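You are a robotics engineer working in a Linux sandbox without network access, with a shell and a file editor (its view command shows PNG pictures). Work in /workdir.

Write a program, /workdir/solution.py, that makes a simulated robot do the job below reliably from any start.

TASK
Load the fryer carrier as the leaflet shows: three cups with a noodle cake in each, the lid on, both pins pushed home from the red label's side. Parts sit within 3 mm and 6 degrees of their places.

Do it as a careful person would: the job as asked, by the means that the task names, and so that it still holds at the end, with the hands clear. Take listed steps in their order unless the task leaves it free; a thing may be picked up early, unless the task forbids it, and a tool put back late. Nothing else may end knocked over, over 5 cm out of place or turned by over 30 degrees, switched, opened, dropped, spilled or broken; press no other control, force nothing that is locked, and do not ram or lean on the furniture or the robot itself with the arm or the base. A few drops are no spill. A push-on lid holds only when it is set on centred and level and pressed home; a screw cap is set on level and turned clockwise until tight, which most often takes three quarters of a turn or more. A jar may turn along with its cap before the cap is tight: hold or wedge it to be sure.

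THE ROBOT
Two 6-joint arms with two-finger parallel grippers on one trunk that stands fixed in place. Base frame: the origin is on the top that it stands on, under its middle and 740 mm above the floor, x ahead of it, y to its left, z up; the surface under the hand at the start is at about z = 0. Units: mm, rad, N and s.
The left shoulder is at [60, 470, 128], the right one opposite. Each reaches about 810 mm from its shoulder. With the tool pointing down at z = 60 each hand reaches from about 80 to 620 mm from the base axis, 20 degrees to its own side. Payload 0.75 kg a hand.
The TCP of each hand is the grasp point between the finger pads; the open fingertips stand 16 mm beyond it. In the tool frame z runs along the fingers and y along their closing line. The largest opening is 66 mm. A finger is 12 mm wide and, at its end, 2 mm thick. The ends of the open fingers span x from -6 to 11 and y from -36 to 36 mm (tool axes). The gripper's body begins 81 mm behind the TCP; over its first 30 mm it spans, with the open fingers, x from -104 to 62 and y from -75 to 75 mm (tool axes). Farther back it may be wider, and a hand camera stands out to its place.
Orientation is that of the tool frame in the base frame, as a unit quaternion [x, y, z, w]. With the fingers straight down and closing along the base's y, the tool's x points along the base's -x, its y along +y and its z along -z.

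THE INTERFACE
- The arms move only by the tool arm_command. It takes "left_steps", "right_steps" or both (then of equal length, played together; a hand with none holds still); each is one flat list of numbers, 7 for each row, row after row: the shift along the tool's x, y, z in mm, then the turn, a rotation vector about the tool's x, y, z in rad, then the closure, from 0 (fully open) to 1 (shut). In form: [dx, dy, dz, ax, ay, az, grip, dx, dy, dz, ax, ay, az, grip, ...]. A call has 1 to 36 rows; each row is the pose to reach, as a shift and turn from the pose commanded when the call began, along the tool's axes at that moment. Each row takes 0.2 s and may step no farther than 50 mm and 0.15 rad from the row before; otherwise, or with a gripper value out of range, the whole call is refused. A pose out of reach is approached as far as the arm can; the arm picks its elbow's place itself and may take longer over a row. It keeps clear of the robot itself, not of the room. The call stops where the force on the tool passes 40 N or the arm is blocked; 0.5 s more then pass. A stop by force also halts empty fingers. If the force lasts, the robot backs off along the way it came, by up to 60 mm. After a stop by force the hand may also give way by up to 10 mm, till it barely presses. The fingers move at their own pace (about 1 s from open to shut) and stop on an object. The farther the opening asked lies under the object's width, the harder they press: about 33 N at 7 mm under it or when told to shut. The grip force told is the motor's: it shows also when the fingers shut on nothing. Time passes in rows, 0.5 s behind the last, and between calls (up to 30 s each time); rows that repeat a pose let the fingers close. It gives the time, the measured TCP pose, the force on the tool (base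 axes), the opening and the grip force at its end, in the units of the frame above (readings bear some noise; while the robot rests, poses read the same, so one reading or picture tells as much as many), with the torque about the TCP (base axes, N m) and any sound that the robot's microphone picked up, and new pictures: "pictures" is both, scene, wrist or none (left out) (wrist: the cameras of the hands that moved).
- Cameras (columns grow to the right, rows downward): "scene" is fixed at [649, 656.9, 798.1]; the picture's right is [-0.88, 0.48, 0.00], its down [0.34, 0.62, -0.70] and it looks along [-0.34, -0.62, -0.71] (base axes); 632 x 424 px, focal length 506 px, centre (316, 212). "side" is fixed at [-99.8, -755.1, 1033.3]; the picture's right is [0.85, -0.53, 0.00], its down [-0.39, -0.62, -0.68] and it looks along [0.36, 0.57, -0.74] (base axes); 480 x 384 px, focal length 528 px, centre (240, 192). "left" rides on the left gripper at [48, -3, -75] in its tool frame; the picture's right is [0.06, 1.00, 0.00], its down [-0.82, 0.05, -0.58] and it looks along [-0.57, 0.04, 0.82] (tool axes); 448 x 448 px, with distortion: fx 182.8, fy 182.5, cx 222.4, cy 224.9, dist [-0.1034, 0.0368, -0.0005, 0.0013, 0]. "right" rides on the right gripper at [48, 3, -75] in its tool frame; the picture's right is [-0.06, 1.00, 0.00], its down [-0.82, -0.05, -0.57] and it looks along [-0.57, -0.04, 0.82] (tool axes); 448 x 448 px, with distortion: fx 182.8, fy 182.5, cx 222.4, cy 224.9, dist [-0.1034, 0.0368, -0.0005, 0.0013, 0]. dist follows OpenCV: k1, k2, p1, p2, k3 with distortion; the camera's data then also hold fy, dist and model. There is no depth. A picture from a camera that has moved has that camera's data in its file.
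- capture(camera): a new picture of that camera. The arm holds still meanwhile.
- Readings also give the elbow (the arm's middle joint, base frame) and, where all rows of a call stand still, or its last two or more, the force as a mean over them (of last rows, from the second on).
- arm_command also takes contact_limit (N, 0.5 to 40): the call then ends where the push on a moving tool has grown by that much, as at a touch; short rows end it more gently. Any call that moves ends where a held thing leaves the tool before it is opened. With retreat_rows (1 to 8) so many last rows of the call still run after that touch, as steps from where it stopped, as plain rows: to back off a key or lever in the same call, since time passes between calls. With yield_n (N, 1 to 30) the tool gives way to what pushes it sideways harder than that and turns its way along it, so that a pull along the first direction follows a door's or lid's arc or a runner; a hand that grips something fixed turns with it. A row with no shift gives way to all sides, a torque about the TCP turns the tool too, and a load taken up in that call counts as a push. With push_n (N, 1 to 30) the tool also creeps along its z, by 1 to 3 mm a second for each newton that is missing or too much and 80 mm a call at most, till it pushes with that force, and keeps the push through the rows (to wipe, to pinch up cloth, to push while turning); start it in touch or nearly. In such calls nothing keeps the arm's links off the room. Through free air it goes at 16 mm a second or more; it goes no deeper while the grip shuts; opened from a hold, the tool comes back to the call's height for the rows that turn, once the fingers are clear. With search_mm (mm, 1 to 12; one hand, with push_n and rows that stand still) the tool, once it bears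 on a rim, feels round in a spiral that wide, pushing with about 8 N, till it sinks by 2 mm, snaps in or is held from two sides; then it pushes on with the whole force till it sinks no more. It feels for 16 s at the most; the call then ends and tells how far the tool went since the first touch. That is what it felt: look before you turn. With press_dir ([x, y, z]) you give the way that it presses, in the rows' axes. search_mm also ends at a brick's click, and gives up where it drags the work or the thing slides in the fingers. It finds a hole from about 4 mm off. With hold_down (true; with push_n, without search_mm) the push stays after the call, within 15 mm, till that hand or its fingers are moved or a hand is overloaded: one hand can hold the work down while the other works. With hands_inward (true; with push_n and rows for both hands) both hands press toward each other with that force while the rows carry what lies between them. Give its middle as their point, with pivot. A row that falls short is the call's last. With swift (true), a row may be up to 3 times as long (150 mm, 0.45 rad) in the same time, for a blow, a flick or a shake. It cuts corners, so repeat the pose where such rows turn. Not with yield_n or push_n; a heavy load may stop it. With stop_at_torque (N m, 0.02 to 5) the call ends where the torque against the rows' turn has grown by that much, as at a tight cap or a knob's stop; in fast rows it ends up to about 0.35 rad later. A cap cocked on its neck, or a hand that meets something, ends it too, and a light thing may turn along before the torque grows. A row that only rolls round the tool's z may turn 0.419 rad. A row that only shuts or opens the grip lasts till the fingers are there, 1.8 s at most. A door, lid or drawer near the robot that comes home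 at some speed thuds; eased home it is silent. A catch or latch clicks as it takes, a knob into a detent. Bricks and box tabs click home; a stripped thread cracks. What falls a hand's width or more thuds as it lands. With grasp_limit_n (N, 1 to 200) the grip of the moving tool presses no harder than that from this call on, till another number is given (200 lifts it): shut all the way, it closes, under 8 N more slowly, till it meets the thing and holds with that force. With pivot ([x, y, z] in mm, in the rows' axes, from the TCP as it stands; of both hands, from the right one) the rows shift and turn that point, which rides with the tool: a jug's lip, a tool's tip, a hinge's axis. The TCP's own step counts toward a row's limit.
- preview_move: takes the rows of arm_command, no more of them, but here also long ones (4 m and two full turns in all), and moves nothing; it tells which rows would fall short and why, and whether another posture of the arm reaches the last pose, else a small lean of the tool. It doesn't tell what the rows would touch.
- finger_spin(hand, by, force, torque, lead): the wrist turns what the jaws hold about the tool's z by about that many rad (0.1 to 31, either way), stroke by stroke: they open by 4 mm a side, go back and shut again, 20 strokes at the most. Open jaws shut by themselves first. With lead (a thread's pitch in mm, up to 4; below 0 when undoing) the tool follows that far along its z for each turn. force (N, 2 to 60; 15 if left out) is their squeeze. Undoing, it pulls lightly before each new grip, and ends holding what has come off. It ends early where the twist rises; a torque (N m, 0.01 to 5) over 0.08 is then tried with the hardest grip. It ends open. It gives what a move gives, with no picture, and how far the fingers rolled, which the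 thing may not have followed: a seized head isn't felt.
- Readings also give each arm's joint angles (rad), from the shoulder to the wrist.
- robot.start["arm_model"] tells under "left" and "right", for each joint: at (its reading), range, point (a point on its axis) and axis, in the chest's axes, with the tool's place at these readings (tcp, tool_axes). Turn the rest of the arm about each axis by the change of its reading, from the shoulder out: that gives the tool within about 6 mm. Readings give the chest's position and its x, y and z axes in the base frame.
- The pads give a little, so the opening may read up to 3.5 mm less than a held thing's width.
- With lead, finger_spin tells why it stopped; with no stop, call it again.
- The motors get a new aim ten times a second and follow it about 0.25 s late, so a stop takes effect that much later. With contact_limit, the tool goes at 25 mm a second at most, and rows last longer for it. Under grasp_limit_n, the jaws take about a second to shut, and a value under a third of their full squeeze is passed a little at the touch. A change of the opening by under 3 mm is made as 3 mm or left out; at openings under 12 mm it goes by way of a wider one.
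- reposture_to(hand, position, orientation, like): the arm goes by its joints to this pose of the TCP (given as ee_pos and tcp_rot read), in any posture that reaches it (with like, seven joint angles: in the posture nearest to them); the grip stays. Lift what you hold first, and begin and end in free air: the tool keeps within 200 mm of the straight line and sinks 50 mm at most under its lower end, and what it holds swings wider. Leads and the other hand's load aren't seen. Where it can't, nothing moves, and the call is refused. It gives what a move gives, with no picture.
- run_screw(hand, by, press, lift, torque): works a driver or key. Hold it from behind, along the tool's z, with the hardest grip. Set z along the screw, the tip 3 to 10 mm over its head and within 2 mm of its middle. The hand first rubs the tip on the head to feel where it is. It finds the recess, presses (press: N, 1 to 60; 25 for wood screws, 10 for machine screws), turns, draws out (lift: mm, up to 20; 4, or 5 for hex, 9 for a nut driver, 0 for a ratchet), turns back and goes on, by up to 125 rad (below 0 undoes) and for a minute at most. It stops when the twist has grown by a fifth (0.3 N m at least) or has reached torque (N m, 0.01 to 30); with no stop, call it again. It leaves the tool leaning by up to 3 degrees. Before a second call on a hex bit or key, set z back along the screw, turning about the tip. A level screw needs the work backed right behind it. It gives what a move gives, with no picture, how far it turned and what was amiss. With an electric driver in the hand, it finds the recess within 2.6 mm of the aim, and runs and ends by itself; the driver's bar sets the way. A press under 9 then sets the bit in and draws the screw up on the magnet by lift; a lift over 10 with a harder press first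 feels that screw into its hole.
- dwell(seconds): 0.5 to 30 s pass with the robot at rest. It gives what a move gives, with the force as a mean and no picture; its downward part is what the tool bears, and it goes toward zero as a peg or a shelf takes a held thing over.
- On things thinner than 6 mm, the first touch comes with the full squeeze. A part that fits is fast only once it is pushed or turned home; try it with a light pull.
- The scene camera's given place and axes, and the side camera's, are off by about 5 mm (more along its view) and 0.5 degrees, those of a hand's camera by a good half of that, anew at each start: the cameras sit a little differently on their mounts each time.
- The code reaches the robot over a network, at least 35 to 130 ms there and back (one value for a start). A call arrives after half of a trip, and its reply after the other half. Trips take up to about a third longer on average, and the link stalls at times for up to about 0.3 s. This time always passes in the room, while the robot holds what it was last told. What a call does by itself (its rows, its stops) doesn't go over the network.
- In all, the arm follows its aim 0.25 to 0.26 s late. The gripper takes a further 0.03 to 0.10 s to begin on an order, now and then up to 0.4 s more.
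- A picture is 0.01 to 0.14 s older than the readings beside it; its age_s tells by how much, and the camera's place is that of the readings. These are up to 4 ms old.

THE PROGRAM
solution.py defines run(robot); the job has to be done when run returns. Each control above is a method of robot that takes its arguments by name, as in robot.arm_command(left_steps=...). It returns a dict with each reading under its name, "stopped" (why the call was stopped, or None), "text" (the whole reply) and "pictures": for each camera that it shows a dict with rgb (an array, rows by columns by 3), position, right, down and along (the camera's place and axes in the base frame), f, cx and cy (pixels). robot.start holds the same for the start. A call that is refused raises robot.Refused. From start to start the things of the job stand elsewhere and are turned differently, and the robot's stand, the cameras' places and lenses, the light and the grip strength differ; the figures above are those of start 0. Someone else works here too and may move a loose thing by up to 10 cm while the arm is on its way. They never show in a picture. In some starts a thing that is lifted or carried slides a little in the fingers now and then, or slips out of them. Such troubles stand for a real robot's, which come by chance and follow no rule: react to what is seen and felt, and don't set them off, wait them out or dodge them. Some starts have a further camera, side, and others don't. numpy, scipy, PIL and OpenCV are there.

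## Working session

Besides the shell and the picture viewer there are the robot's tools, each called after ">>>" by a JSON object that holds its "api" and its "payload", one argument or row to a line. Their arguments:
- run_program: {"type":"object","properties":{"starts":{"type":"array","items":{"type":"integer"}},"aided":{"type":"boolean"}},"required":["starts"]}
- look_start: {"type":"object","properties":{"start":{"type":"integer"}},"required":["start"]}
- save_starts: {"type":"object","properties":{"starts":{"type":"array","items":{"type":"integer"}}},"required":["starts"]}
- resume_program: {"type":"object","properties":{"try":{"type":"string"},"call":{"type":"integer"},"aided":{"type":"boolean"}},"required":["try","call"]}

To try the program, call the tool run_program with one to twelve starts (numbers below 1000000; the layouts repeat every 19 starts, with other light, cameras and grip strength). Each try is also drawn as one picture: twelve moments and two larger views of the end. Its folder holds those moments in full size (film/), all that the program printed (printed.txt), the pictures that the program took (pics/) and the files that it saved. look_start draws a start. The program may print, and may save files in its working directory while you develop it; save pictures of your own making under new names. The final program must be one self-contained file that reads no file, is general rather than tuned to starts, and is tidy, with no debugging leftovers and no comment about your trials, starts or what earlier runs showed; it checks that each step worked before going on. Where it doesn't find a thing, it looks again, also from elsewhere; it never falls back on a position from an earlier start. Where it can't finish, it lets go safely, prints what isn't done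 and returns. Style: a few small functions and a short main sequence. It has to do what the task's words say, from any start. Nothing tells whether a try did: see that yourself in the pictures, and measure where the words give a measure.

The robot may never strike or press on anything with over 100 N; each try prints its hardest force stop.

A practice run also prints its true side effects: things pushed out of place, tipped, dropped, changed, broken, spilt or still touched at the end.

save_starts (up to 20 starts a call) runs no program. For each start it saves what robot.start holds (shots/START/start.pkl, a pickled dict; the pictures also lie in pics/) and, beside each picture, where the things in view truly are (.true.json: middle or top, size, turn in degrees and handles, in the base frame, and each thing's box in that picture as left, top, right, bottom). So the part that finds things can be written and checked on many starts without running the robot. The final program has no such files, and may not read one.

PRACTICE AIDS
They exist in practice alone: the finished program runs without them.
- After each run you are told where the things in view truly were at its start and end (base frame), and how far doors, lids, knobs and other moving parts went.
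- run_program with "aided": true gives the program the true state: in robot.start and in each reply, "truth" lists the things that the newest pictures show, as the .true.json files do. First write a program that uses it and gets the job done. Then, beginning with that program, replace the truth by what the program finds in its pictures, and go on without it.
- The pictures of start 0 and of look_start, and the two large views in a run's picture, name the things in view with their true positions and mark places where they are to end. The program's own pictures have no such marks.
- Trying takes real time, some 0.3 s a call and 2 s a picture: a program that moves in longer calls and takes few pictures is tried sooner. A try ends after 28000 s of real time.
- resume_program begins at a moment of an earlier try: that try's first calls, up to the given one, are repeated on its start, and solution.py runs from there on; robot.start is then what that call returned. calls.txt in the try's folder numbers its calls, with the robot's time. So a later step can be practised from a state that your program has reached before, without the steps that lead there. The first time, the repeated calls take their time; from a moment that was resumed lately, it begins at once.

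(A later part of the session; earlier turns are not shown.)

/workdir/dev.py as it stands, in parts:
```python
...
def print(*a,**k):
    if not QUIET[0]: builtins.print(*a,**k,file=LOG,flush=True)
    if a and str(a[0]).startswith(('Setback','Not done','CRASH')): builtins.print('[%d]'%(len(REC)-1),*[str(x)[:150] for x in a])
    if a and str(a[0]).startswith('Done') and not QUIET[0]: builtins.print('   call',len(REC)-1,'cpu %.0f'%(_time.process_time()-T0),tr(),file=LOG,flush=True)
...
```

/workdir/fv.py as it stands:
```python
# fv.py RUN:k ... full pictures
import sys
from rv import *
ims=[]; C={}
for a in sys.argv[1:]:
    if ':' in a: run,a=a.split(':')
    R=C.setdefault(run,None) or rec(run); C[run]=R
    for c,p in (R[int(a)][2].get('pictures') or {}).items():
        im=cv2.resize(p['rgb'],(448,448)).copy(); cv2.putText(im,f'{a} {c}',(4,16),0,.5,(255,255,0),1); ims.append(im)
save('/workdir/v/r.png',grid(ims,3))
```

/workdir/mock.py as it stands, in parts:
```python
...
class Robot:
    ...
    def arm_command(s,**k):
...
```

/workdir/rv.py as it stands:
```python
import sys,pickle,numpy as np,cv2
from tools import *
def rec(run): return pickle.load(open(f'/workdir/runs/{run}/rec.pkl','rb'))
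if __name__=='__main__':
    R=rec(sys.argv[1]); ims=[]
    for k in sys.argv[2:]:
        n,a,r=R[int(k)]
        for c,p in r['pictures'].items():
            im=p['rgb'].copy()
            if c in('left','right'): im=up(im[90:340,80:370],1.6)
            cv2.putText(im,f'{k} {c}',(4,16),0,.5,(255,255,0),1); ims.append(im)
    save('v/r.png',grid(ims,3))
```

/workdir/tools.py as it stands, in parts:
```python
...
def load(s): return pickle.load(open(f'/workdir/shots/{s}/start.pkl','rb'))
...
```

```bash
cd /workdir && python3 - <<'E'
import pickle,glob,numpy as np
R=pickle.load(open('runs/064_start227/rec.pkl','rb'))
print(R[162][2]['stopped']); print([ (k,R[k][2].get('right_finger_gap'),R[k][2].get('right_finger_force')) for k in range(161,177) if R[k][0]=='arm_command'])
print([t for t in R[164][2]['truth'] if 'noodle' in t['name']][0]); print([t for t in R[290][2]['truth'] if 'noodle' in t['name']])
out=[]
for d in sorted(glob.glob('runs/04[4-9]_*')+glob.glob('runs/05[0-389]_*')+glob.glob('runs/06[134]_*')):
    try: R=pickle.load(open(d+'/rec.pkl','rb'))
    except: continue
    t=0
    for k,(n,x,r) in enumerate(R):
        if n=='arm_command' and x.get('grasp_limit_n',99)<8:
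            s='left' if 'left_steps' in x else 'right'; g=66*(1-x[s+'_steps'][-1])
            if g<43: out.append((d[5:],k,round(g,1),x['grasp_limit_n'],round(r['time_s']-t,1),r[s+'_finger_gap'],r[s+'_finger_force'],(r['stopped'] or '')[:60]))
        t=r.get('time_s',t)
pickle.dump(out,open('cl2.pkl','wb'))
for o in out:
    if o[-1] or o[6]>3.3: print(o)
print(len(out),np.unique([(o[2],o[3]) for o in out],axis=0,return_counts=True))
print([o[4:7] for o in out if o[0].startswith('064')])
E
python3 fv.py 064_start227:164 177 196 244 290 207
```

```text
stopped in row 4 (right hand): the held thing left the tool; the commanded pose is now the measured one
[(161, 66.1, 0.0), (162, 40.6, 1.0), (163, 40.6, 1.3), (165, 40.6, 0.6), (166, 40.6, 0.9), (167, 40.6, 0.9), (169, 40.6, 0.7), (171, 40.6, 0.7), (173, 40.6, 0.6), (174, 40.6, 0.4), (175, 65.8, 0.1), (176, 65.8, 0.0)]
{'name': 'small noodle cake', 'centre': [140.0, -204.0, 22.0], 'size': [46.0, 46.0, 36.0], 'yaw': -84.0, 'tilt': 0, 'foot_top_z': [4.0, 40.0]}
[{'name': 'small noodle cake', 'centre': [362.0, 30.0, 30.0], 'size': [46.0, 46.0, 36.0], 'yaw': -147.0, 'tilt': 0, 'foot_top_z': [12.0, 48.0]}, {'name': 'small noodle cake', 'centre': [359.0, 99.0, 30.0], 'size': [46.0, 46.0, 36.0], 'yaw': 42.0, 'tilt': 0, 'foot_top_z': [12.0, 48.0]}, {'name': 'small noodle cake', 'centre': [362.0, -38.0, 30.0], 'size': [46.0, 46.0, 36.0], 'yaw': 40.0, 'tilt': 0, 'foot_top_z': [12.0, 48.0]}]
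('044_start121', 212, 41.0, 7.9, 3.5, 41.3, 1.6, 'stopped in row 4 (right hand): the held thing left the tool;')
('044_start121', 236, 41.0, 7.9, 3.4, 41.0, 2.1, 'stopped in row 4 (left hand): the held thing left the tool; ')
('044_start123', 148, 41.0, 7.9, 3.3, 40.6, 1.8, 'stopped in row 4 (left hand): the held thing left the tool; ')
('044_start123', 216, 41.0, 7.9, 3.6, 41.2, 1.4, 'stopped in row 4 (right hand): the held thing left the tool;')
('044_start123', 244, 41.0, 7.9, 3.3, 41.7, 0.1, 'stopped in row 4 (right hand): the held thing left the tool;')
('044_start123', 267, 41.0, 7.9, 3.4, 41.3, 1.6, 'stopped in row 4 (left hand): the held thing left the tool; ')
('044_start124', 155, 41.0, 7.9, 3.5, 40.8, 2.0, 'stopped in row 4 (right hand): the held thing left the tool;')
('044_start124', 182, 41.0, 7.9, 3.3, 40.5, 1.8, 'stopped in row 3 (right hand): the held thing left the tool;')
('044_start124', 211, 41.0, 7.9, 3.3, 40.8, 1.3, 'stopped in row 4 (right hand): the held thing left the tool;')
('044_start125', 177, 41.0, 7.9, 3.4, 40.9, 1.5, 'stopped in row 4 (right hand): the held thing left the tool;')
('044_start126', 150, 41.0, 7.9, 3.2, 41.9, 0.6, 'stopped in row 4 (right hand): the held thing left the tool;')
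('044_start126', 186, 41.0, 7.9, 3.2, 41.2, 1.4, 'stopped in row 4 (right hand): the held thing left the tool;')
('044_start126', 239, 41.0, 7.9, 3.2, 42.5, 1.3, 'stopped in row 4 (right hand): the held thing left the tool;')
('044_start127', 159, 41.0, 7.9, 3.5, 41.4, 0.7, 'stopped in row 4 (right hand): the held thing left the tool;')
('044_start127', 209, 41.0, 7.9, 3.2, 41.4, 1.2, 'stopped in row 4 (right hand): the held thing left the tool;')
('044_start127', 237, 41.0, 7.9, 3.2, 41.4, 1.4, 'stopped in row 4 (right hand): the held thing left the tool;')
('044_start127', 259, 41.0, 7.9, 3.4, 41.0, 2.3, 'stopped in row 4 (left hand): the held thing left the tool; ')
('044_start128', 232, 41.0, 7.9, 3.6, 41.1, 1.7, 'stopped in row 4 (left hand): the held thing left the tool; ')
('044_start130', 212, 41.0, 7.9, 3.6, 41.0, 1.3, 'stopped in row 4 (right hand): the held thing left the tool;')
('044_start130', 237, 41.0, 7.9, 2.8, 41.0, 1.7, 'stopped in row 3 (right hand): the held thing left the tool;')
('045_start124', 159, 41.0, 7.9, 3.5, 40.8, 2.2, 'stopped in row 4 (right hand): the held thing left the tool;')
('045_start124', 183, 41.0, 7.9, 3.4, 40.8, 2.1, 'stopped in row 3 (right hand): the held thing left the tool;')
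('045_start124', 206, 41.0, 7.9, 3.5, 40.8, 2.3, 'stopped in row 4 (right hand): the held thing left the tool;')
('045_start124', 231, 41.0, 7.9, 3.3, 40.5, 2.3, 'stopped in row 4 (right hand): the held thing left the tool;')
('045_start124', 254, 41.0, 7.9, 3.5, 40.5, 1.9, 'stopped in row 4 (right hand): the held thing left the tool;')
('045_start124', 277, 41.0, 7.9, 3.3, 40.2, 2.0, 'stopped in row 4 (right hand): the held thing left the tool;')
('045_start124', 301, 41.0, 7.9, 3.3, 40.8, 1.8, 'stopped in row 4 (right hand): the held thing left the tool;')
('045_start124', 324, 41.0, 7.9, 3.2, 40.5, 2.0, 'stopped in row 4 (right hand): the held thing left the tool;')
('045_start124', 347, 41.0, 7.9, 3.3, 40.8, 1.5, 'stopped in row 4 (right hand): the held thing left the tool;')
('045_start124', 370, 41.0, 7.9, 3.5, 40.8, 1.9, 'stopped in row 4 (right hand): the held thing left the tool;')
('045_start124', 399, 41.0, 7.9, 2.8, 40.5, 2.0, 'stopped in row 4 (right hand): the held thing left the tool;')
('045_start124', 437, 41.0, 7.9, 3.3, 40.5, 1.4, 'stopped in row 4 (left hand): the held thing left the tool; ')
('045_start125', 296, 41.0, 7.9, 3.3, 41.1, 0.1, 'stopped in row 4 (right hand): the held thing left the tool;')
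('045_start125', 319, 41.0, 7.9, 2.7, 38.9, 3.6, 'stopped in row 4 (right hand): the held thing left the tool;')
('045_start125', 342, 41.0, 7.9, 3.5, 40.6, 1.5, 'stopped in row 3 (right hand): the held thing left the tool;')
('045_start125', 365, 41.0, 7.9, 3.0, 40.5, 1.4, 'stopped in row 4 (right hand): the held thing left the tool;')
('045_start125', 389, 41.0, 7.9, 3.2, 40.4, 1.7, 'stopped in row 4 (right hand): the held thing left the tool;')
('045_start125', 412, 41.0, 7.9, 3.1, 40.9, 1.2, 'stopped in row 4 (right hand): the held thing left the tool;')
('045_start125', 435, 41.0, 7.9, 3.4, 41.1, 1.8, 'stopped in row 4 (right hand): the held thing left the tool;')
('045_start125', 466, 41.0, 7.9, 3.4, 41.9, 1.2, 'stopped in row 4 (right hand): the held thing left the tool;')
('045_start125', 495, 41.0, 7.9, 3.2, 40.8, 2.0, 'stopped in row 4 (right hand): the held thing left the tool;')
('045_start127', 164, 41.0, 7.9, 3.5, 41.6, 1.8, 'stopped in row 4 (right hand): the held thing left the tool;')
('045_start127', 187, 41.0, 7.9, 3.0, 40.7, 1.3, 'stopped in row 3 (right hand): the held thing left the tool;')
('045_start127', 210, 41.0, 7.9, 3.3, 40.9, 0.8, 'stopped in row 4 (right hand): the held thing left the tool;')
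('045_start127', 255, 41.0, 7.9, 3.1, 41.0, 1.6, 'stopped in row 4 (right hand): the held thing left the tool;')
('045_start127', 302, 41.0, 7.9, 3.1, 40.9, 1.5, 'stopped in row 4 (right hand): the held thing left the tool;')
('045_start127', 325, 41.0, 7.9, 3.0, 40.7, 1.2, 'stopped in row 3 (right hand): the held thing left the tool;')
('045_start127', 348, 41.0, 7.9, 2.9, 40.7, 1.6, 'stopped in row 3 (right hand): the held thing left the tool;')
('045_start127', 399, 41.0, 7.9, 3.0, 40.7, 1.4, 'stopped in row 4 (left hand): the held thing left the tool; ')
('045_start127', 427, 41.0, 7.9, 3.2, 41.2, 1.4, 'stopped in row 4 (right hand): the held thing left the tool;')
('045_start128', 159, 41.0, 7.9, 3.2, 40.9, 1.4, 'stopped in row 4 (right hand): the held thing left the tool;')
('045_start128', 211, 41.0, 7.9, 3.1, 40.6, 1.6, 'stopped in row 4 (right hand): the held thing left the tool;')
('045_start128', 234, 41.0, 7.9, 3.2, 40.5, 1.3, 'stopped in row 3 (right hand): the held thing left the tool;')
('045_start128', 257, 41.0, 7.9, 3.2, 40.6, 1.5, 'stopped in row 3 (right hand): the held thing left the tool;')
('045_start128', 281, 41.0, 7.9, 3.2, 42.3, 1.3, 'stopped in row 3 (right hand): the held thing left the tool;')
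('045_start128', 306, 41.0, 7.9, 3.2, 40.8, 1.5, 'stopped in row 3 (right hand): the held thing left the tool;')
('045_start128', 329, 41.0, 7.9, 3.1, 40.6, 1.4, 'stopped in row 4 (right hand): the held thing left the tool;')
('045_start128', 352, 41.0, 7.9, 3.2, 40.5, 1.2, 'stopped in row 4 (right hand): the held thing left the tool;')
('045_start128', 377, 41.0, 7.9, 3.1, 40.6, 1.5, 'stopped in row 4 (left hand): the held thing left the tool; ')
('046_start124', 69, 41.0, 7.9, 3.4, 40.8, 1.8, 'stopped in row 4 (right hand): the held thing left the tool;')
('046_start124', 95, 41.0, 7.9, 3.5, 40.8, 1.3, 'stopped in row 4 (right hand): the held thing left the tool;')
('046_start124', 119, 41.0, 7.9, 3.4, 40.8, 1.5, 'stopped in row 4 (right hand): the held thing left the tool;')
('046_start124', 143, 41.0, 7.9, 3.4, 40.5, 2.0, 'stopped in row 3 (right hand): the held thing left the tool;')
('046_start124', 169, 41.0, 7.9, 3.4, 40.5, 1.6, 'stopped in row 4 (right hand): the held thing left the tool;')
('046_start124', 193, 41.0, 7.9, 3.3, 40.5, 1.8, 'stopped in row 4 (right hand): the held thing left the tool;')
('046_start124', 218, 41.0, 7.9, 3.4, 40.8, 0.9, 'stopped in row 4 (right hand): the held thing left the tool;')
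('046_start124', 244, 41.0, 7.9, 3.5, 40.8, 1.3, 'stopped in row 4 (right hand): the held thing left the tool;')
('046_start124', 268, 41.0, 7.9, 3.3, 40.5, 1.6, 'stopped in row 4 (right hand): the held thing left the tool;')
('046_start124', 292, 41.0, 7.9, 3.4, 40.5, 1.5, 'stopped in row 4 (right hand): the held thing left the tool;')
('046_start124', 318, 41.0, 7.9, 3.9, 37.8, 16.1, 'stopped in row 4 (right hand): the held thing left the tool;')
('046_start124', 352, 41.0, 7.9, 2.9, 40.5, 1.8, 'stopped in row 3 (right hand): the held thing left the tool;')
('046_start128', 94, 41.0, 7.9, 3.2, 40.8, 2.4, 'stopped in row 4 (right hand): the held thing left the tool;')
('046_start128', 313, 41.0, 7.9, 3.3, 41.2, 1.8, 'stopped in row 4 (right hand): the held thing left the tool;')
('046_start128', 362, 41.0, 7.9, 3.4, 40.9, 1.5, 'stopped in row 4 (right hand): the held thing left the tool;')
('047_start124', 265, 41.0, 7.9, 3.5, 40.8, 1.5, 'stopped in row 4 (right hand): the held thing left the tool;')
('047_start124', 318, 41.0, 7.9, 3.6, 40.8, 1.7, 'stopped in row 4 (right hand): the held thing left the tool;')
('047_start127', 330, 41.0, 7.9, 3.2, 41.2, 2.1, 'stopped in row 4 (right hand): the held thing left the tool;')
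('047_start130', 246, 41.0, 7.9, 3.4, 41.0, 1.3, 'stopped in row 4 (right hand): the held thing left the tool;')
('047_start130', 337, 41.0, 7.9, 3.5, 41.0, 1.7, 'stopped in row 4 (right hand): the held thing left the tool;')
('047_start130', 360, 41.0, 7.9, 3.4, 40.8, 1.8, 'stopped in row 4 (left hand): the held thing left the tool; ')
('048_start129', 254, 41.0, 7.9, 3.2, 41.6, 1.0, 'stopped in row 4 (right hand): the held thing left the tool;')
('048_start129', 301, 41.0, 7.9, 3.5, 39.8, 2.1, 'stopped in row 4 (right hand): the held thing left the tool;')
('048_start131', 151, 41.0, 7.9, 3.6, 40.4, 1.9, 'stopped in row 4 (right hand): the held thing left the tool;')
('048_start131', 178, 41.0, 7.9, 2.8, 36.2, 2.5, 'stopped in row 4 (right hand): the held thing left the tool;')
('048_start131', 290, 41.0, 7.9, 3.3, 42.6, 1.5, 'stopped in row 4 (right hand): the held thing left the tool;')
('048_start131', 315, 41.0, 7.9, 3.3, 40.1, 2.0, 'stopped in row 4 (left hand): the held thing left the tool; ')
('048_start132', 175, 41.0, 7.9, 3.3, 41.1, 1.2, 'stopped in row 4 (right hand): the held thing left the tool;')
('048_start132', 209, 41.0, 7.9, 3.4, 41.1, 1.7, 'stopped in row 4 (right hand): the held thing left the tool;')
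('048_start135', 150, 41.0, 7.9, 3.4, 41.0, 1.8, 'stopped in row 4 (right hand): the held thing left the tool;')
('048_start135', 172, 41.0, 7.9, 3.1, 42.0, 1.0, 'stopped in row 4 (left hand): the held thing left the tool; ')
('048_start135', 212, 41.0, 7.9, 3.4, 41.2, 0.8, 'stopped in row 4 (right hand): the held thing left the tool;')
('048_start135', 234, 41.0, 7.9, 3.4, 41.0, 1.4, 'stopped in row 4 (left hand): the held thing left the tool; ')
('048_start135', 304, 41.0, 7.9, 3.3, 41.2, 1.4, 'stopped in row 4 (right hand): the held thing left the tool;')
('048_start149', 223, 41.0, 7.9, 3.3, 41.1, 2.1, 'stopped in row 4 (right hand): the held thing left the tool;')
('048_start149', 274, 41.0, 7.9, 3.3, 40.5, 2.5, 'stopped in row 4 (left hand): the held thing left the tool; ')
('049_start149', 223, 41.0, 7.9, 3.3, 41.1, 2.1, 'stopped in row 4 (right hand): the held thing left the tool;')
('049_start149', 274, 41.0, 7.9, 3.3, 40.5, 2.5, 'stopped in row 4 (left hand): the held thing left the tool; ')
('050_start132', 175, 41.0, 7.9, 3.3, 41.1, 1.2, 'stopped in row 4 (right hand): the held thing left the tool;')
('050_start132', 209, 41.0, 7.9, 3.4, 41.1, 1.7, 'stopped in row 4 (right hand): the held thing left the tool;')
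('051_start136', 147, 41.0, 7.9, 3.5, 41.3, 1.2, 'stopped in row 4 (right hand): the held thing left the tool;')
('051_start136', 200, 41.0, 7.9, 3.3, 41.0, 1.8, 'stopped in row 4 (right hand): the held thing left the tool;')
('051_start137', 150, 41.0, 7.9, 3.6, 40.9, 2.1, 'stopped in row 4 (right hand): the held thing left the tool;')
('051_start137', 229, 41.0, 7.9, 3.4, 40.9, 2.1, 'stopped in row 4 (right hand): the held thing left the tool;')
('051_start141', 150, 41.0, 7.9, 3.2, 42.2, 0.6, 'stopped in row 4 (right hand): the held thing left the tool;')
('051_start141', 203, 41.0, 7.9, 3.3, 41.0, 1.5, 'stopped in row 4 (right hand): the held thing left the tool;')
('051_start141', 229, 41.0, 7.9, 3.4, 41.3, 0.7, 'stopped in row 3 (right hand): the held thing left the tool;')
('051_start142', 148, 41.0, 7.9, 3.5, 41.2, 1.4, 'stopped in row 4 (left hand): the held thing left the tool; ')
('051_start142', 179, 41.0, 7.9, 3.3, 41.2, 1.5, 'stopped in row 4 (right hand): the held thing left the tool;')
('051_start143', 159, 41.0, 7.9, 3.5, 40.3, 2.1, 'stopped in row 4 (right hand): the held thing left the tool;')
('051_start143', 185, 41.0, 7.9, 3.4, 40.3, 1.8, 'stopped in row 4 (right hand): the held thing left the tool;')
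('051_start143', 226, 41.0, 7.9, 3.5, 40.8, 1.8, 'stopped in row 4 (right hand): the held thing left the tool;')
('051_start144', 152, 41.0, 7.9, 3.6, 41.0, 1.5, 'stopped in row 4 (right hand): the held thing left the tool;')
('051_start144', 209, 41.0, 7.9, 3.4, 41.6, 0.9, 'stopped in row 4 (right hand): the held thing left the tool;')
('051_start144', 279, 41.0, 7.9, 3.1, 40.3, 1.2, 'stopped in row 2 (right hand): the held thing left the tool;')
('051_start144', 303, 41.0, 7.9, 3.1, 40.0, 1.4, 'stopped in row 4 (left hand): the held thing left the tool; ')
('052_start145', 177, 41.0, 7.9, 3.5, 40.6, 2.4, 'stopped in row 4 (right hand): the held thing left the tool;')
('052_start145', 204, 41.0, 7.9, 3.4, 41.4, 0.8, 'stopped in row 4 (right hand): the held thing left the tool;')
('052_start145', 250, 41.0, 7.9, 3.5, 40.9, 2.6, 'stopped in row 3 (right hand): the held thing left the tool;')
('052_start146', 146, 41.0, 7.9, 3.2, 41.3, 2.0, 'stopped in row 4 (right hand): the held thing left the tool;')
('052_start146', 248, 41.0, 7.9, 3.5, 40.8, 1.8, 'stopped in row 4 (right hand): the held thing left the tool;')
('052_start146', 271, 41.0, 7.9, 3.2, 40.8, 1.2, 'stopped in row 4 (left hand): the held thing left the tool; ')
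('052_start148', 152, 41.0, 7.9, 3.0, 41.5, 1.8, 'stopped in row 4 (right hand): the held thing left the tool;')
('052_start148', 177, 41.0, 7.9, 2.9, 41.2, 1.4, 'stopped in row 4 (right hand): the held thing left the tool;')
('052_start148', 237, 41.0, 7.9, 3.3, 40.9, 1.4, 'stopped in row 4 (right hand): the held thing left the tool;')
('052_start150', 326, 41.0, 7.9, 3.7, 41.0, 2.8, 'stopped in row 4 (right hand): the held thing left the tool;')
< truncated lines 130-136 >
..., 7.9, 3.5, 40.3, 1.9, 'stopped in row 4 (right hand): the held thing left the tool;')
('052_start158', 235, 41.0, 7.9, 3.5, 40.3, 1.6, 'stopped in row 4 (right hand): the held thing left the tool;')
('053_start145', 177, 41.0, 7.9, 3.5, 40.6, 2.4, 'stopped in row 4 (right hand): the held thing left the tool;')
('053_start145', 204, 41.0, 7.9, 3.4, 41.4, 0.8, 'stopped in row 4 (right hand): the held thing left the tool;')
('053_start145', 250, 41.0, 7.9, 3.5, 40.9, 2.6, 'stopped in row 3 (right hand): the held thing left the tool;')
('058_start153', 145, 41.0, 7.9, 3.4, 40.9, 0.9, 'stopped in row 3 (right hand): the held thing left the tool;')
('058_start153', 170, 41.0, 7.9, 3.3, 41.0, 1.8, 'stopped in row 4 (right hand): the held thing left the tool;')
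('058_start153', 199, 41.0, 7.9, 3.3, 41.3, 0.8, 'stopped in row 4 (left hand): the held thing left the tool; ')
('058_start155', 154, 41.0, 7.9, 3.5, 41.1, 1.9, 'stopped in row 4 (right hand): the held thing left the tool;')
('058_start155', 195, 41.0, 7.9, 3.6, 40.7, 2.5, 'stopped in row 4 (right hand): the held thing left the tool;')
('058_start155', 240, 41.0, 7.9, 3.6, 41.1, 1.5, 'stopped in row 4 (right hand): the held thing left the tool;')
('058_start156', 151, 41.0, 7.9, 3.4, 40.5, 2.3, 'stopped in row 4 (right hand): the held thing left the tool;')
('058_start156', 180, 41.0, 7.9, 3.4, 40.5, 2.6, 'stopped in row 4 (right hand): the held thing left the tool;')
('058_start156', 227, 41.0, 7.9, 3.3, 40.6, 1.8, 'stopped in row 4 (right hand): the held thing left the tool;')
('058_start157', 240, 41.0, 7.9, 3.3, 41.4, 1.8, 'stopped in row 4 (right hand): the held thing left the tool;')
('058_start157', 336, 41.0, 7.9, 3.2, 40.5, 1.6, 'stopped in row 4 (right hand): the held thing left the tool;')
('058_start157', 377, 41.0, 7.9, 3.6, 39.5, 5.8, 'stopped in row 4 (right hand): the held thing left the tool;')
('058_start159', 156, 41.0, 7.9, 3.4, 40.6, 1.7, 'stopped in row 4 (right hand): the held thing left the tool;')
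('058_start159', 181, 41.0, 7.9, 3.4, 42.0, 0.1, 'stopped in row 3 (right hand): the held thing left the tool;')
('058_start159', 308, 41.0, 7.9, 3.3, 40.9, 1.5, 'stopped in row 4 (right hand): the held thing left the tool;')
('058_start159', 331, 41.0, 7.9, 3.1, 40.6, 1.7, 'stopped in row 3 (left hand): the held thing left the tool; ')
('058_start160', 153, 41.0, 7.9, 3.4, 41.6, 1.7, 'stopped in row 4 (right hand): the held thing left the tool;')
('058_start160', 180, 41.0, 7.9, 3.4, 41.0, 1.0, 'stopped in row 4 (right hand): the held thing left the tool;')
('058_start160', 206, 41.0, 7.9, 3.3, 41.0, 2.0, 'stopped in row 4 (right hand): the held thing left the tool;')
('058_start161', 314, 41.0, 7.9, 3.3, 42.3, 1.8, 'stopped in row 4 (right hand): the held thing left the tool;')
('058_start161', 365, 41.0, 7.9, 3.5, 42.0, 1.3, 'stopped in row 4 (right hand): the held thing left the tool;')
('058_start161', 396, 41.0, 7.9, 3.2, 41.3, 0.1, 'stopped in row 4 (right hand): the held thing left the tool;')
('058_start161', 420, 41.0, 7.9, 3.1, 40.6, 1.7, 'stopped in row 4 (left hand): the held thing left the tool; ')
('059_start162', 154, 41.0, 7.9, 3.3, 41.4, 0.1, 'stopped in row 4 (right hand): the held thing left the tool;')
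('059_start162', 223, 41.0, 7.9, 3.2, 42.3, 1.1, 'stopped in row 4 (right hand): the held thing left the tool;')
('059_start162', 271, 41.0, 7.9, 2.6, 40.6, 1.7, 'stopped in row 3 (right hand): the held thing left the tool;')
('059_start162', 296, 41.0, 7.9, 3.4, 40.6, 2.9, 'stopped in row 4 (right hand): the held thing left the tool;')
('059_start163', 247, 41.0, 7.9, 3.3, 41.0, 2.2, 'stopped in row 4 (right hand): the held thing left the tool;')
('059_start164', 185, 41.0, 7.9, 3.3, 41.1, 2.1, 'stopped in row 4 (right hand): the held thing left the tool;')
('059_start164', 247, 41.0, 7.9, 3.6, 40.5, 2.3, 'stopped in row 4 (right hand): the held thing left the tool;')
('059_start165', 236, 41.0, 7.9, 3.7, 40.9, 1.8, 'stopped in row 4 (right hand): the held thing left the tool;')
('059_start165', 283, 41.0, 7.9, 3.4, 40.7, 1.8, 'stopped in row 4 (right hand): the held thing left the tool;')
('059_start165', 333, 41.0, 7.9, 3.5, 40.9, 1.2, 'stopped in row 4 (right hand): the held thing left the tool;')
('059_start165', 355, 41.0, 7.9, 3.4, 40.7, 2.2, 'stopped in row 4 (left hand): the held thing left the tool; ')
('059_start166', 152, 41.0, 7.9, 3.4, 41.2, 1.9, 'stopped in row 4 (right hand): the held thing left the tool;')
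('059_start166', 177, 41.0, 7.9, 3.3, 42.3, 1.9, 'stopped in row 4 (right hand): the held thing left the tool;')
('059_start166', 234, 41.0, 7.9, 3.1, 42.0, 1.2, 'stopped in row 4 (right hand): the held thing left the tool;')
('059_start166', 256, 41.0, 7.9, 3.1, 40.6, 2.0, 'stopped in row 4 (left hand): the held thing left the tool; ')
('059_start168', 197, 41.0, 7.9, 3.5, 40.8, 1.4, 'stopped in row 4 (right hand): the held thing left the tool;')
('059_start168', 245, 41.0, 7.9, 3.4, 40.8, 1.7, 'stopped in row 4 (right hand): the held thing left the tool;')
('059_start168', 267, 41.0, 7.9, 3.6, 40.8, 2.1, 'stopped in row 3 (left hand): the held thing left the tool; ')
('059_start169', 154, 41.0, 7.9, 3.4, 41.2, 1.7, 'stopped in row 4 (right hand): the held thing left the tool;')
('059_start169', 196, 41.0, 7.9, 3.4, 41.4, 0.5, 'stopped in row 4 (right hand): the held thing left the tool;')
('059_start170', 201, 41.0, 7.9, 4.4, 41.5, 1.3, 'stopped in row 4 (right hand): the held thing left the tool;')
('059_start173', 280, 41.0, 7.9, 3.8, 41.0, 1.8, 'stopped in row 4 (right hand): the held thing left the tool;')
('059_start173', 302, 41.0, 7.9, 3.8, 41.0, 1.7, 'stopped in row 4 (left hand): the held thing left the tool; ')
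('059_start173', 329, 41.0, 7.9, 3.5, 40.7, 1.9, 'stopped in row 4 (right hand): the held thing left the tool;')
('061_start171', 146, 41.0, 7.9, 3.4, 40.7, 2.8, 'stopped in row 4 (right hand): the held thing left the tool;')
('061_start171', 187, 41.0, 7.9, 3.5, 40.7, 3.4, 'stopped in row 4 (right hand): the held thing left the tool;')
('061_start171', 214, 41.0, 7.9, 3.4, 40.7, 2.7, 'stopped in row 4 (right hand): the held thing left the tool;')
('061_start172', 178, 41.0, 7.9, 3.6, 40.8, 2.7, 'stopped in row 4 (right hand): the held thing left the tool;')
('061_start172', 219, 41.0, 7.9, 3.6, 41.0, 2.3, 'stopped in row 4 (left hand): the held thing left the tool; ')
('061_start174', 194, 41.0, 7.9, 3.4, 41.1, 1.6, 'stopped in row 4 (right hand): the held thing left the tool;')
('061_start175', 147, 41.0, 7.9, 3.3, 41.8, 1.6, 'stopped in row 4 (right hand): the held thing left the tool;')
('061_start175', 173, 41.0, 7.9, 3.3, 41.3, 1.3, 'stopped in row 4 (right hand): the held thing left the tool;')
('061_start175', 220, 41.0, 7.9, 3.3, 41.9, 1.0, 'stopped in row 4 (right hand): the held thing left the tool;')
('061_start175', 289, 41.0, 7.9, 3.2, 41.3, 1.2, 'stopped in row 4 (right hand): the held thing left the tool;')
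('061_start176', 151, 41.0, 7.9, 3.6, 41.2, 2.1, 'stopped in row 4 (right hand): the held thing left the tool;')
('061_start176', 195, 41.0, 7.9, 3.5, 42.0, 1.4, 'stopped in row 4 (right hand): the held thing left the tool;')
('061_start176', 239, 41.0, 7.9, 3.5, 42.0, 1.3, 'stopped in row 4 (right hand): the held thing left the tool;')
('061_start177', 149, 41.0, 7.9, 3.4, 41.3, 0.7, 'stopped in row 4 (left hand): the held thing left the tool; ')
('061_start177', 195, 41.0, 7.9, 3.3, 42.1, 1.0, 'stopped in row 4 (right hand): the held thing left the tool;')
('061_start177', 285, 41.0, 7.9, 3.4, 41.0, 1.5, 'stopped in row 4 (left hand): the held thing left the tool; ')
('061_start178', 431, 41.0, 7.9, 3.4, 40.6, 1.7, 'stopped in row 4 (right hand): the held thing left the tool;')
('061_start178', 482, 41.0, 7.9, 3.3, 41.7, 1.0, 'stopped in row 4 (right hand): the held thing left the tool;')
('061_start179', 146, 41.0, 7.9, 3.6, 41.4, 1.8, 'stopped in row 4 (right hand): the held thing left the tool;')
('061_start179', 221, 41.0, 7.9, 3.4, 40.3, 2.2, 'stopped in row 4 (right hand): the held thing left the tool;')
('061_start179', 246, 41.0, 7.9, 3.2, 42.6, 1.1, 'stopped in row 4 (right hand): the held thing left the tool;')
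('061_start187', 251, 41.0, 7.9, 3.5, 40.7, 2.3, 'stopped in row 4 (right hand): the held thing left the tool;')
('061_start187', 297, 41.0, 7.9, 3.5, 40.9, 2.3, 'stopped in row 4 (right hand): the held thing left the tool;')
('061_start187', 349, 41.0, 7.9, 3.4, 40.9, 3.3, 'stopped in row 4 (right hand): the held thing left the tool;')
('061_start187', 371, 41.0, 7.9, 3.5, 40.7, 2.4, 'stopped in row 3 (left hand): the held thing left the tool; ')
('061_start192', 243, 41.0, 7.9, 3.1, 40.6, 2.1, 'stopped in row 4 (left hand): the held thing left the tool; ')
('061_start192', 286, 41.0, 7.9, 3.6, 41.2, 1.6, 'stopped in row 4 (right hand): the held thing left the tool;')
('063_start210', 216, 41.0, 7.9, 3.2, 42.0, 0.5, 'stopped in row 4 (left hand): the held thing left the tool; ')
('063_start210', 263, 41.0, 7.9, 3.3, 41.1, 1.6, 'stopped in row 4 (left hand): the held thing left the tool; ')
('063_start212', 255, 41.0, 7.9, 3.3, 41.0, 2.5, 'stopped in row 4 (right hand): the held thing left the tool;')
('063_start213', 154, 41.0, 7.9, 3.2, 41.8, 1.5, 'stopped in row 4 (right hand): the held thing left the tool;')
('063_start213', 219, 41.0, 7.9, 3.3, 41.5, 0.2, 'stopped in row 4 (right hand): the held thing left the tool;')
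('063_start213', 287, 41.0, 7.9, 3.4, 41.1, 1.7, 'stopped in row 4 (right hand): the held thing left the tool;')
('063_start213', 359, 41.0, 7.9, 3.2, 42.2, 1.6, 'stopped in row 4 (right hand): the held thing left the tool;')
('063_start214', 177, 41.0, 7.9, 3.5, 40.5, 2.0, 'stopped in row 4 (right hand): the held thing left the tool;')
('063_start214', 204, 41.0, 7.9, 3.6, 40.8, 1.8, 'stopped in row 4 (right hand): the held thing left the tool;')
('063_start214', 250, 41.0, 7.9, 3.6, 40.5, 2.4, 'stopped in row 4 (right hand): the held thing left the tool;')
('063_start215', 149, 41.0, 7.9, 3.4, 41.5, 0.9, 'stopped in row 4 (left hand): the held thing left the tool; ')
('063_start215', 214, 41.0, 7.9, 3.7, 42.7, 1.2, 'stopped in row 4 (right hand): the held thing left the tool;')
('063_start215', 288, 41.0, 7.9, 3.4, 41.3, 1.3, 'stopped in row 4 (right hand): the held thing left the tool;')
('063_start216', 164, 41.0, 7.9, 3.2, 41.3, 0.8, 'stopped in row 4 (right hand): the held thing left the tool;')
('063_start216', 191, 41.0, 7.9, 3.5, 40.3, 2.8, 'stopped in row 4 (right hand): the held thing left the tool;')
('063_start218', 154, 41.0, 7.9, 3.5, 40.8, 3.0, 'stopped in row 3 (left hand): the held thing left the tool; ')
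('063_start218', 202, 41.0, 7.9, 3.5, 40.8, 1.7, 'stopped in row 4 (right hand): the held thing left the tool;')
('063_start218', 269, 41.0, 7.9, 3.7, 41.1, 2.3, 'stopped in row 4 (right hand): the held thing left the tool;')
('063_start218', 310, 41.0, 7.9, 3.5, 40.5, 2.4, 'stopped in row 4 (left hand): the held thing left the tool; ')
('063_start225', 164, 41.0, 7.9, 3.4, 41.4, 1.0, 'stopped in row 4 (right hand): the held thing left the tool;')
('063_start225', 329, 41.0, 7.9, 3.2, 41.6, 1.6, 'stopped in row 4 (right hand): the held thing left the tool;')
('063_start225', 354, 41.0, 7.9, 3.1, 40.7, 1.4, 'stopped in row 4 (left hand): the held thing left the tool; ')
('064_start219', 188, 40.5, 7.9, 3.4, 42.0, 1.7, 'stopped in row 4 (right hand): the held thing left the tool;')
('064_start219', 242, 40.5, 7.9, 3.4, 42.3, 1.5, 'stopped in row 4 (right hand): the held thing left the tool;')
('064_start219', 271, 40.5, 7.9, 3.3, 40.5, 1.8, 'stopped in row 3 (right hand): the held thing left the tool;')
('064_start220', 152, 40.5, 7.9, 3.5, 40.7, 2.0, 'stopped in row 4 (right hand): the held thing left the tool;')
('064_start220', 202, 40.5, 7.9, 3.5, 40.3, 2.8, 'stopped in row 4 (right hand): the held thing left the tool;')
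('064_start220', 247, 40.5, 7.9, 3.3, 42.1, 1.7, 'stopped in row 4 (right hand): the held thing left the tool;')
('064_start221', 158, 40.5, 7.9, 3.6, 42.2, 1.8, 'stopped in row 4 (right hand): the held thing left the tool;')
('064_start221', 187, 40.5, 7.9, 2.8, 39.5, 1.6, 'stopped in row 4 (right hand): the held thing left the tool;')
('064_start222', 156, 40.5, 7.9, 3.9, 40.5, 2.4, 'stopped in row 4 (right hand): the held thing left the tool;')
('064_start222', 204, 40.5, 7.9, 3.9, 40.5, 2.2, 'stopped in row 4 (right hand): the held thing left the tool;')
('064_start222', 235, 40.5, 7.9, 3.4, 40.5, 1.9, 'stopped in row 4 (right hand): the held thing left the tool;')
('064_start223', 157, 40.5, 7.9, 3.5, 41.0, 1.7, 'stopped in row 4 (right hand): the held thing left the tool;')
('064_start223', 206, 40.5, 7.9, 3.5, 41.1, 1.8, 'stopped in row 4 (right hand): the held thing left the tool;')
('064_start224', 153, 40.5, 7.9, 3.5, 40.2, 2.8, 'stopped in row 4 (right hand): the held thing left the tool;')
('064_start224', 201, 40.5, 7.9, 3.3, 40.9, 1.4, 'stopped in row 4 (right hand): the held thing left the tool;')
('064_start224', 248, 40.5, 7.9, 3.6, 40.2, 3.0, 'stopped in row 4 (right hand): the held thing left the tool;')
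('064_start226', 220, 40.5, 7.9, 3.4, 40.1, 3.1, 'stopped in row 4 (right hand): the held thing left the tool;')
('064_start226', 279, 40.5, 7.9, 3.4, 40.3, 3.0, 'stopped in row 4 (right hand): the held thing left the tool;')
('064_start226', 334, 40.5, 7.9, 3.5, 40.8, 1.3, 'stopped in row 4 (right hand): the held thing left the tool;')
('064_start226', 361, 40.5, 7.9, 3.2, 42.0, 1.7, 'stopped in row 4 (left hand): the held thing left the tool; ')
('064_start227', 162, 40.5, 7.9, 3.4, 40.6, 1.0, 'stopped in row 4 (right hand): the held thing left the tool;')
('064_start230', 291, 40.5, 7.9, 3.8, 40.7, 2.5, 'stopped in row 4 (right hand): the held thing left the tool;')
('064_start230', 313, 40.5, 7.9, 3.8, 40.7, 2.4, 'stopped in row 4 (left hand): the held thing left the tool; ')
('064_start234', 151, 40.5, 7.9, 3.5, 40.3, 2.8, 'stopped in row 4 (left hand): the held thing left the tool; ')
('064_start234', 205, 40.5, 7.9, 3.3, 41.2, 1.3, 'stopped in row 4 (right hand): the held thing left the tool;')
388 (array([[40.5,  7.9],
       [41. ,  7.9]]), array([ 39, 349]))
[(3.4, 42.0, 1.7), (3.4, 42.3, 1.5), (3.3, 40.5, 1.8), (3.5, 40.7, 2.0), (3.5, 40.3, 2.8), (3.3, 42.1, 1.7), (3.6, 42.2, 1.8), (2.8, 39.5, 1.6), (3.3, 41.0, 2.8), (3.9, 40.5, 2.4), (3.9, 40.5, 2.2), (3.4, 40.5, 1.9), (2.9, 40.8, 2.8), (3.5, 41.0, 1.7), (3.5, 41.1, 1.8), (2.8, 41.0, 1.7), (2.8, 40.8, 2.1), (3.5, 40.2, 2.8), (3.3, 40.9, 1.4), (3.6, 40.2, 3.0), (3.4, 40.1, 3.1), (3.4, 40.3, 3.0), (3.5, 40.8, 1.3), (3.2, 42.0, 1.7), (3.4, 40.6, 1.0), (2.8, 40.6, 2.0), (2.7, 40.9, 1.7), (2.8, 40.7, 2.7), (2.7, 40.7, 2.4), (2.7, 40.7, 2.8), (2.7, 41.0, 2.5), (2.8, 41.0, 2.6), (3.8, 40.7, 2.5), (3.8, 40.7, 2.4), (2.9, 40.7, 2.4), (3.5, 40.3, 2.8), (3.3, 41.2, 1.3), (2.8, 40.6, 2.5), (2.7, 40.6, 3.2)]
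```

View /workdir/v/r.png

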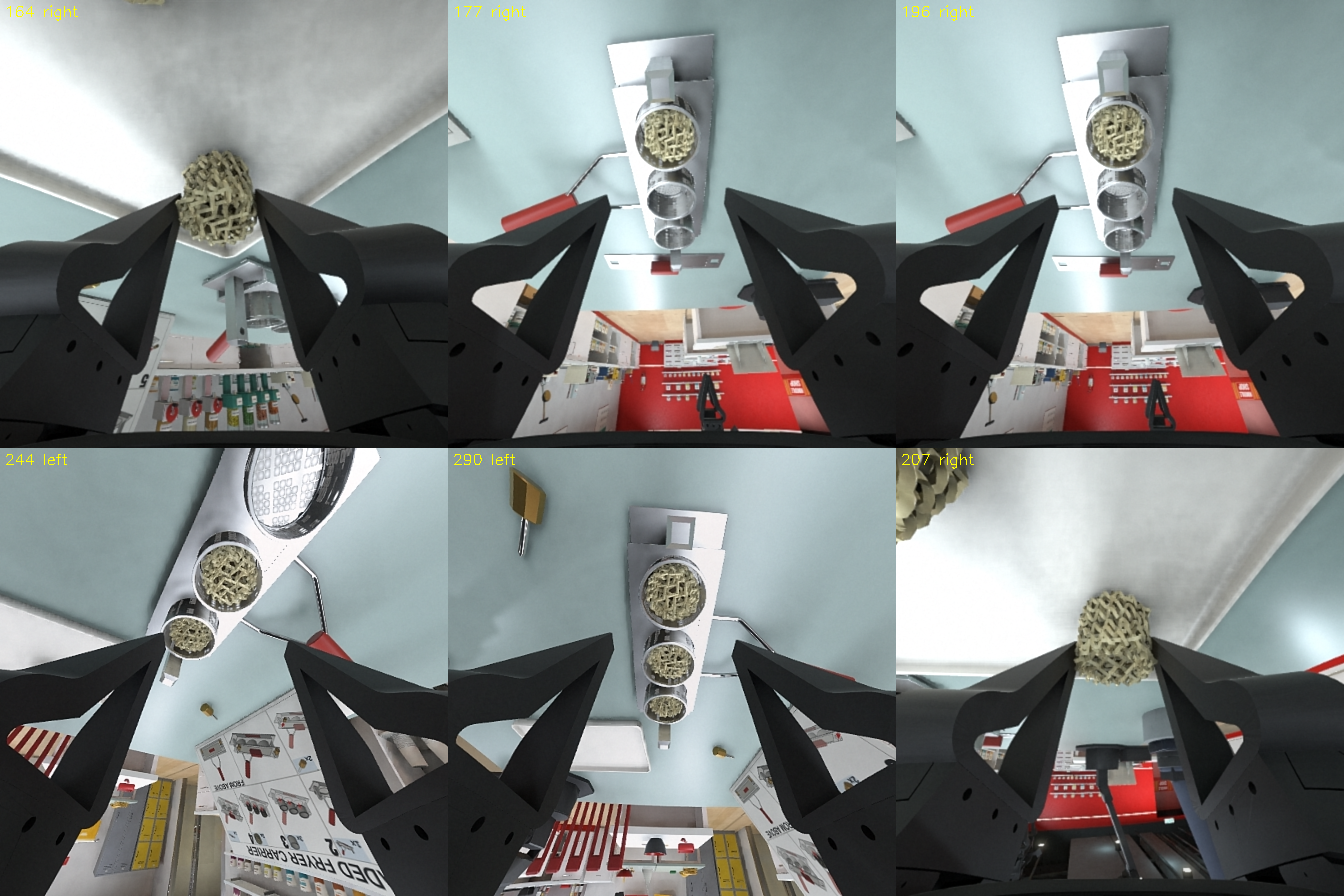

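```bash
cd /workdir && python3 - <<'E'
import pickle,glob,numpy as np,collections
out=collections.defaultdict(list)
for d in sorted(glob.glob('runs/0[1-4]*')):
    try: R=pickle.load(open(d+'/rec.pkl','rb'))
    except: continue
    for k,(n,x,r) in enumerate(R[:-3]):
        if n=='arm_command' and x.get('grasp_limit_n',99)<8:
            s='left' if 'left_steps' in x else 'right'; g=66*(1-x[s+'_steps'][-1])
            nx=[R[j][2] for j in range(k+1,k+4) if R[j][0]=='arm_command']
            if g<43 and nx: out[round(g,1),x['grasp_limit_n']].append((bool(r['stopped']),r[s+'_finger_gap'],r[s+'_finger_force'],nx[-1][s+'_finger_gap'],nx[-1][s+'_finger_force']))
for k,v in out.items():
    v=np.array(v); print(k,len(v),'stopped %.2f'%v[:,0].mean(),*[np.round(np.percentile(v[:,i],[0,10,50,90]),1) for i in (1,2,3,4)])
E
cat > xg.py <<'E'
import numpy as np
def run(robot):
    t=[robot.start['time_s']]
    def go(gaps,**k):
        r=robot.arm_command(right_steps=[float(x) for g in gaps for x in (0,0,0,0,0,0,1-g/66)],**k)
        s='%.1fs %.1f/%.1f%s'%(r['time_s']-t[0],r['right_finger_gap'],r['right_finger_force'],'!' if r['stopped'] else ''); t[0]=r['time_s']; return s
    exec(open('/workdir/xg.txt').read())
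E
cp xg.py solution.py
cat > xg.txt <<'E'
for n in range(4): print('steps200',go([50]*2,grasp_limit_n=200),go([47]),go([44]),go([41]),go([41]),go([41]*3),go([66]*2))
for n in range(4): print('jump200',go([41],grasp_limit_n=200),go([41]),go([41]),go([41]*3),go([66]*2))
for n in range(4): print('steps7.9',go([50]*2,grasp_limit_n=7.9),go([47]),go([44]),go([41]),go([41]),go([41]*3),go([66]*2))
for n in range(4): print('jump7.9',go([41],grasp_limit_n=7.9),go([41]),go([41]),go([41]*3),go([66]*2))
for n in range(4): print('jump7.9x4',go([41]*4,grasp_limit_n=7.9),go([41]),go([41]),go([41]*3),go([66]*2))
E
```

```text
(42.0, 4) 19 stopped 0.84 [40.4 40.4 41.9 42.4] [0.2 0.4 1.3 2.9] [40.2 40.4 42.  55.5] [0.  0.1 1.1 2.5]
(41.0, 4) 72 stopped 0.92 [38.4 40.7 41.3 41.8] [0.  0.5 1.3 2.3] [39.8 40.9 41.3 41.7] [0.  0.5 1.3 2. ]
(41.0, 7.9) 148 stopped 0.66 [36.2 40.5 41.1 41.5] [0.1 1.2 1.7 2.3] [39.8 40.5 41.  41.4] [0.1 1.2 1.7 2.2]
```

>>> {"api": "resume_program", "payload": {
  "try": "064_start227",
  "call": 161,
  "aided": true
}}

```text
start 227: the program ran to its end; ended at 460 s after 116 calls; force stops 0; side effects: none; picture: runs/065_start227/film.png
truly, at the start (base frame, mm): fryer carrier middle [435.0, 32.0, 43.0], turned -89.0 degrees; perforated steel cup middle [438.0, 353.0, 23.0], turned -130.0 degrees; small noodle cake middle [141.0, -204.0, 22.0], turned -84.0 degrees; perforated steel cup middle [306.0, 371.0, 23.0], turned 105.0 degrees; small noodle cake middle [213.0, -272.0, 22.0], turned -44.0 degrees; perforated steel cup middle [157.0, 345.0, 23.0], turned 29.0 degrees; small noodle cake middle [270.0, -191.0, 22.0], turned -4.0 degrees; carrier lid middle [385.0, 255.0, 16.0], turned 176.0 degrees; brass locking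 pin middle [227.0, 142.0, 9.0], turned 149.0 degrees; brass locking pin middle [501.0, -226.0, 9.0], turned -120.0 degrees; leaflet middle [675.0, -246.0, 133.0], turned -90.0 degrees; white cake dish middle [209.0, -234.0, 8.0], turned -84.0 degrees
truly, at the end (base frame, mm): fryer carrier middle [436.0, 31.0, 43.0], turned -89.0 degrees; perforated steel cup middle [363.0, -38.0, 31.0], turned -175.0 degrees; small noodle cake middle [141.0, -204.0, 22.0], turned -84.0 degrees; perforated steel cup middle [362.0, 30.0, 31.0], turned 76.0 degrees; small noodle cake middle [213.0, -272.0, 22.0], turned -44.0 degrees; perforated steel cup middle [361.0, 98.0, 31.0], turned -136.0 degrees; small noodle cake middle [275.0, -185.0, 22.0], turned -12.0 degrees; carrier lid middle [385.0, 255.0, 16.0], turned 176.0 degrees; brass locking pin middle [227.0, 142.0, 9.0], turned 149.0 degrees; brass locking pin middle [501.0, -226.0, 9.0], turned -120.0 degrees; white cake dish middle [209.0, -234.0, 8.0], turned -84.0 degrees; leaflet middle [675.0, -246.0, 133.0], turned -90.0 degrees
steps200 1.1s 49.9/0.2 1.3s 47.0/0.1 0.8s 44.4/0.9 1.5s 40.0/2.5! 0.8s 40.0/2.0 1.1s 40.0/2.6 1.4s 66.1/0.0
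steps200 1.2s 49.9/0.0 1.2s 47.0/0.0 2.0s 44.1/0.7! 1.5s 41.5/0.0! 1.2s 40.9/0.3 1.2s 40.9/0.5 1.4s 65.8/0.0
steps200 1.1s 49.9/0.1 1.3s 47.0/0.0 0.8s 43.8/0.1 1.9s 41.2/0.9! 0.7s 41.2/0.5 1.2s 41.2/0.9 1.4s 66.1/0.1
steps200 1.3s 49.9/0.0 1.3s 47.0/0.1 0.8s 44.1/0.0 1.9s 41.5/1.1! 0.8s 41.2/0.8 1.1s 41.5/0.8 1.4s 66.1/0.0
jump200 1.7s 41.2/0.6! 0.8s 41.2/0.8 0.8s 41.2/0.7 1.1s 41.2/0.8 1.4s 66.1/0.1
jump200 1.7s 39.7/0.6! 0.8s 39.7/1.2 0.7s 39.7/0.6 1.2s 39.7/1.1 1.4s 65.8/0.0
jump200 1.9s 41.2/1.9! 0.8s 41.2/1.2 0.8s 41.2/1.7 1.1s 41.2/1.2 1.4s 66.1/0.1
jump200 1.8s 41.2/1.1! 1.3s 41.2/0.0 1.3s 41.2/0.2 1.1s 41.2/0.8 1.4s 66.1/0.1
steps7.9 1.8s 51.6/0.1 0.9s 48.7/0.0 1.0s 45.5/0.1 1.1s 40.0/1.3! 0.8s 40.0/0.9 1.2s 40.0/1.7 1.4s 66.1/0.0
steps7.9 1.7s 51.0/0.1 0.8s 48.1/0.1 1.3s 44.9/0.1 1.6s 41.5/0.4! 1.3s 41.2/1.0 1.2s 40.9/0.7 1.3s 66.1/0.1
steps7.9 1.8s 51.0/0.0 1.0s 48.1/0.1 0.9s 45.2/0.2 1.2s 40.0/1.2! 0.8s 39.7/1.1 1.1s 39.7/0.6 1.2s 65.8/0.1
steps7.9 1.6s 50.8/0.1 1.2s 47.8/0.1 1.3s 44.7/0.1 1.3s 41.2/0.0 1.2s 40.9/0.6 1.2s 40.9/0.9 1.2s 65.8/0.2
jump7.9 2.1s 40.0/22.7 0.8s 41.2/0.2 0.8s 41.5/0.3 1.2s 41.5/0.2 1.3s 66.1/0.0
jump7.9 2.4s 40.0/1.6 0.8s 39.7/0.4 0.7s 39.7/0.7 1.2s 39.7/0.5 1.2s 65.8/0.0
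jump7.9 2.2s 39.4/24.9 0.4s 41.2/0.1! 1.4s 41.2/0.0 1.1s 41.2/1.0 1.4s 66.1/0.1
jump7.9 2.5s 40.0/1.2! 0.8s 39.7/1.1 0.8s 39.7/1.0 1.1s 39.7/1.6 1.4s 65.8/0.1
jump7.9x4 2.5s 41.2/0.6! 0.7s 41.5/0.8 0.8s 41.2/0.9 1.2s 41.2/0.3 1.3s 66.1/0.1
jump7.9x4 2.6s 41.2/0.4! 1.3s 34.8/11.1 0.8s 41.2/0.9 1.1s 41.2/0.3 1.4s 66.1/0.0
jump7.9x4 2.4s 39.7/1.2! 0.8s 39.7/0.8 0.8s 39.7/1.2 1.1s 39.7/1.2 1.4s 65.8/0.0
jump7.9x4 3.3s 41.2/0.8 0.7s 41.2/0.5 0.8s 41.2/0.8 1.2s 41.2/0.3 1.4s 66.1/0.1
```

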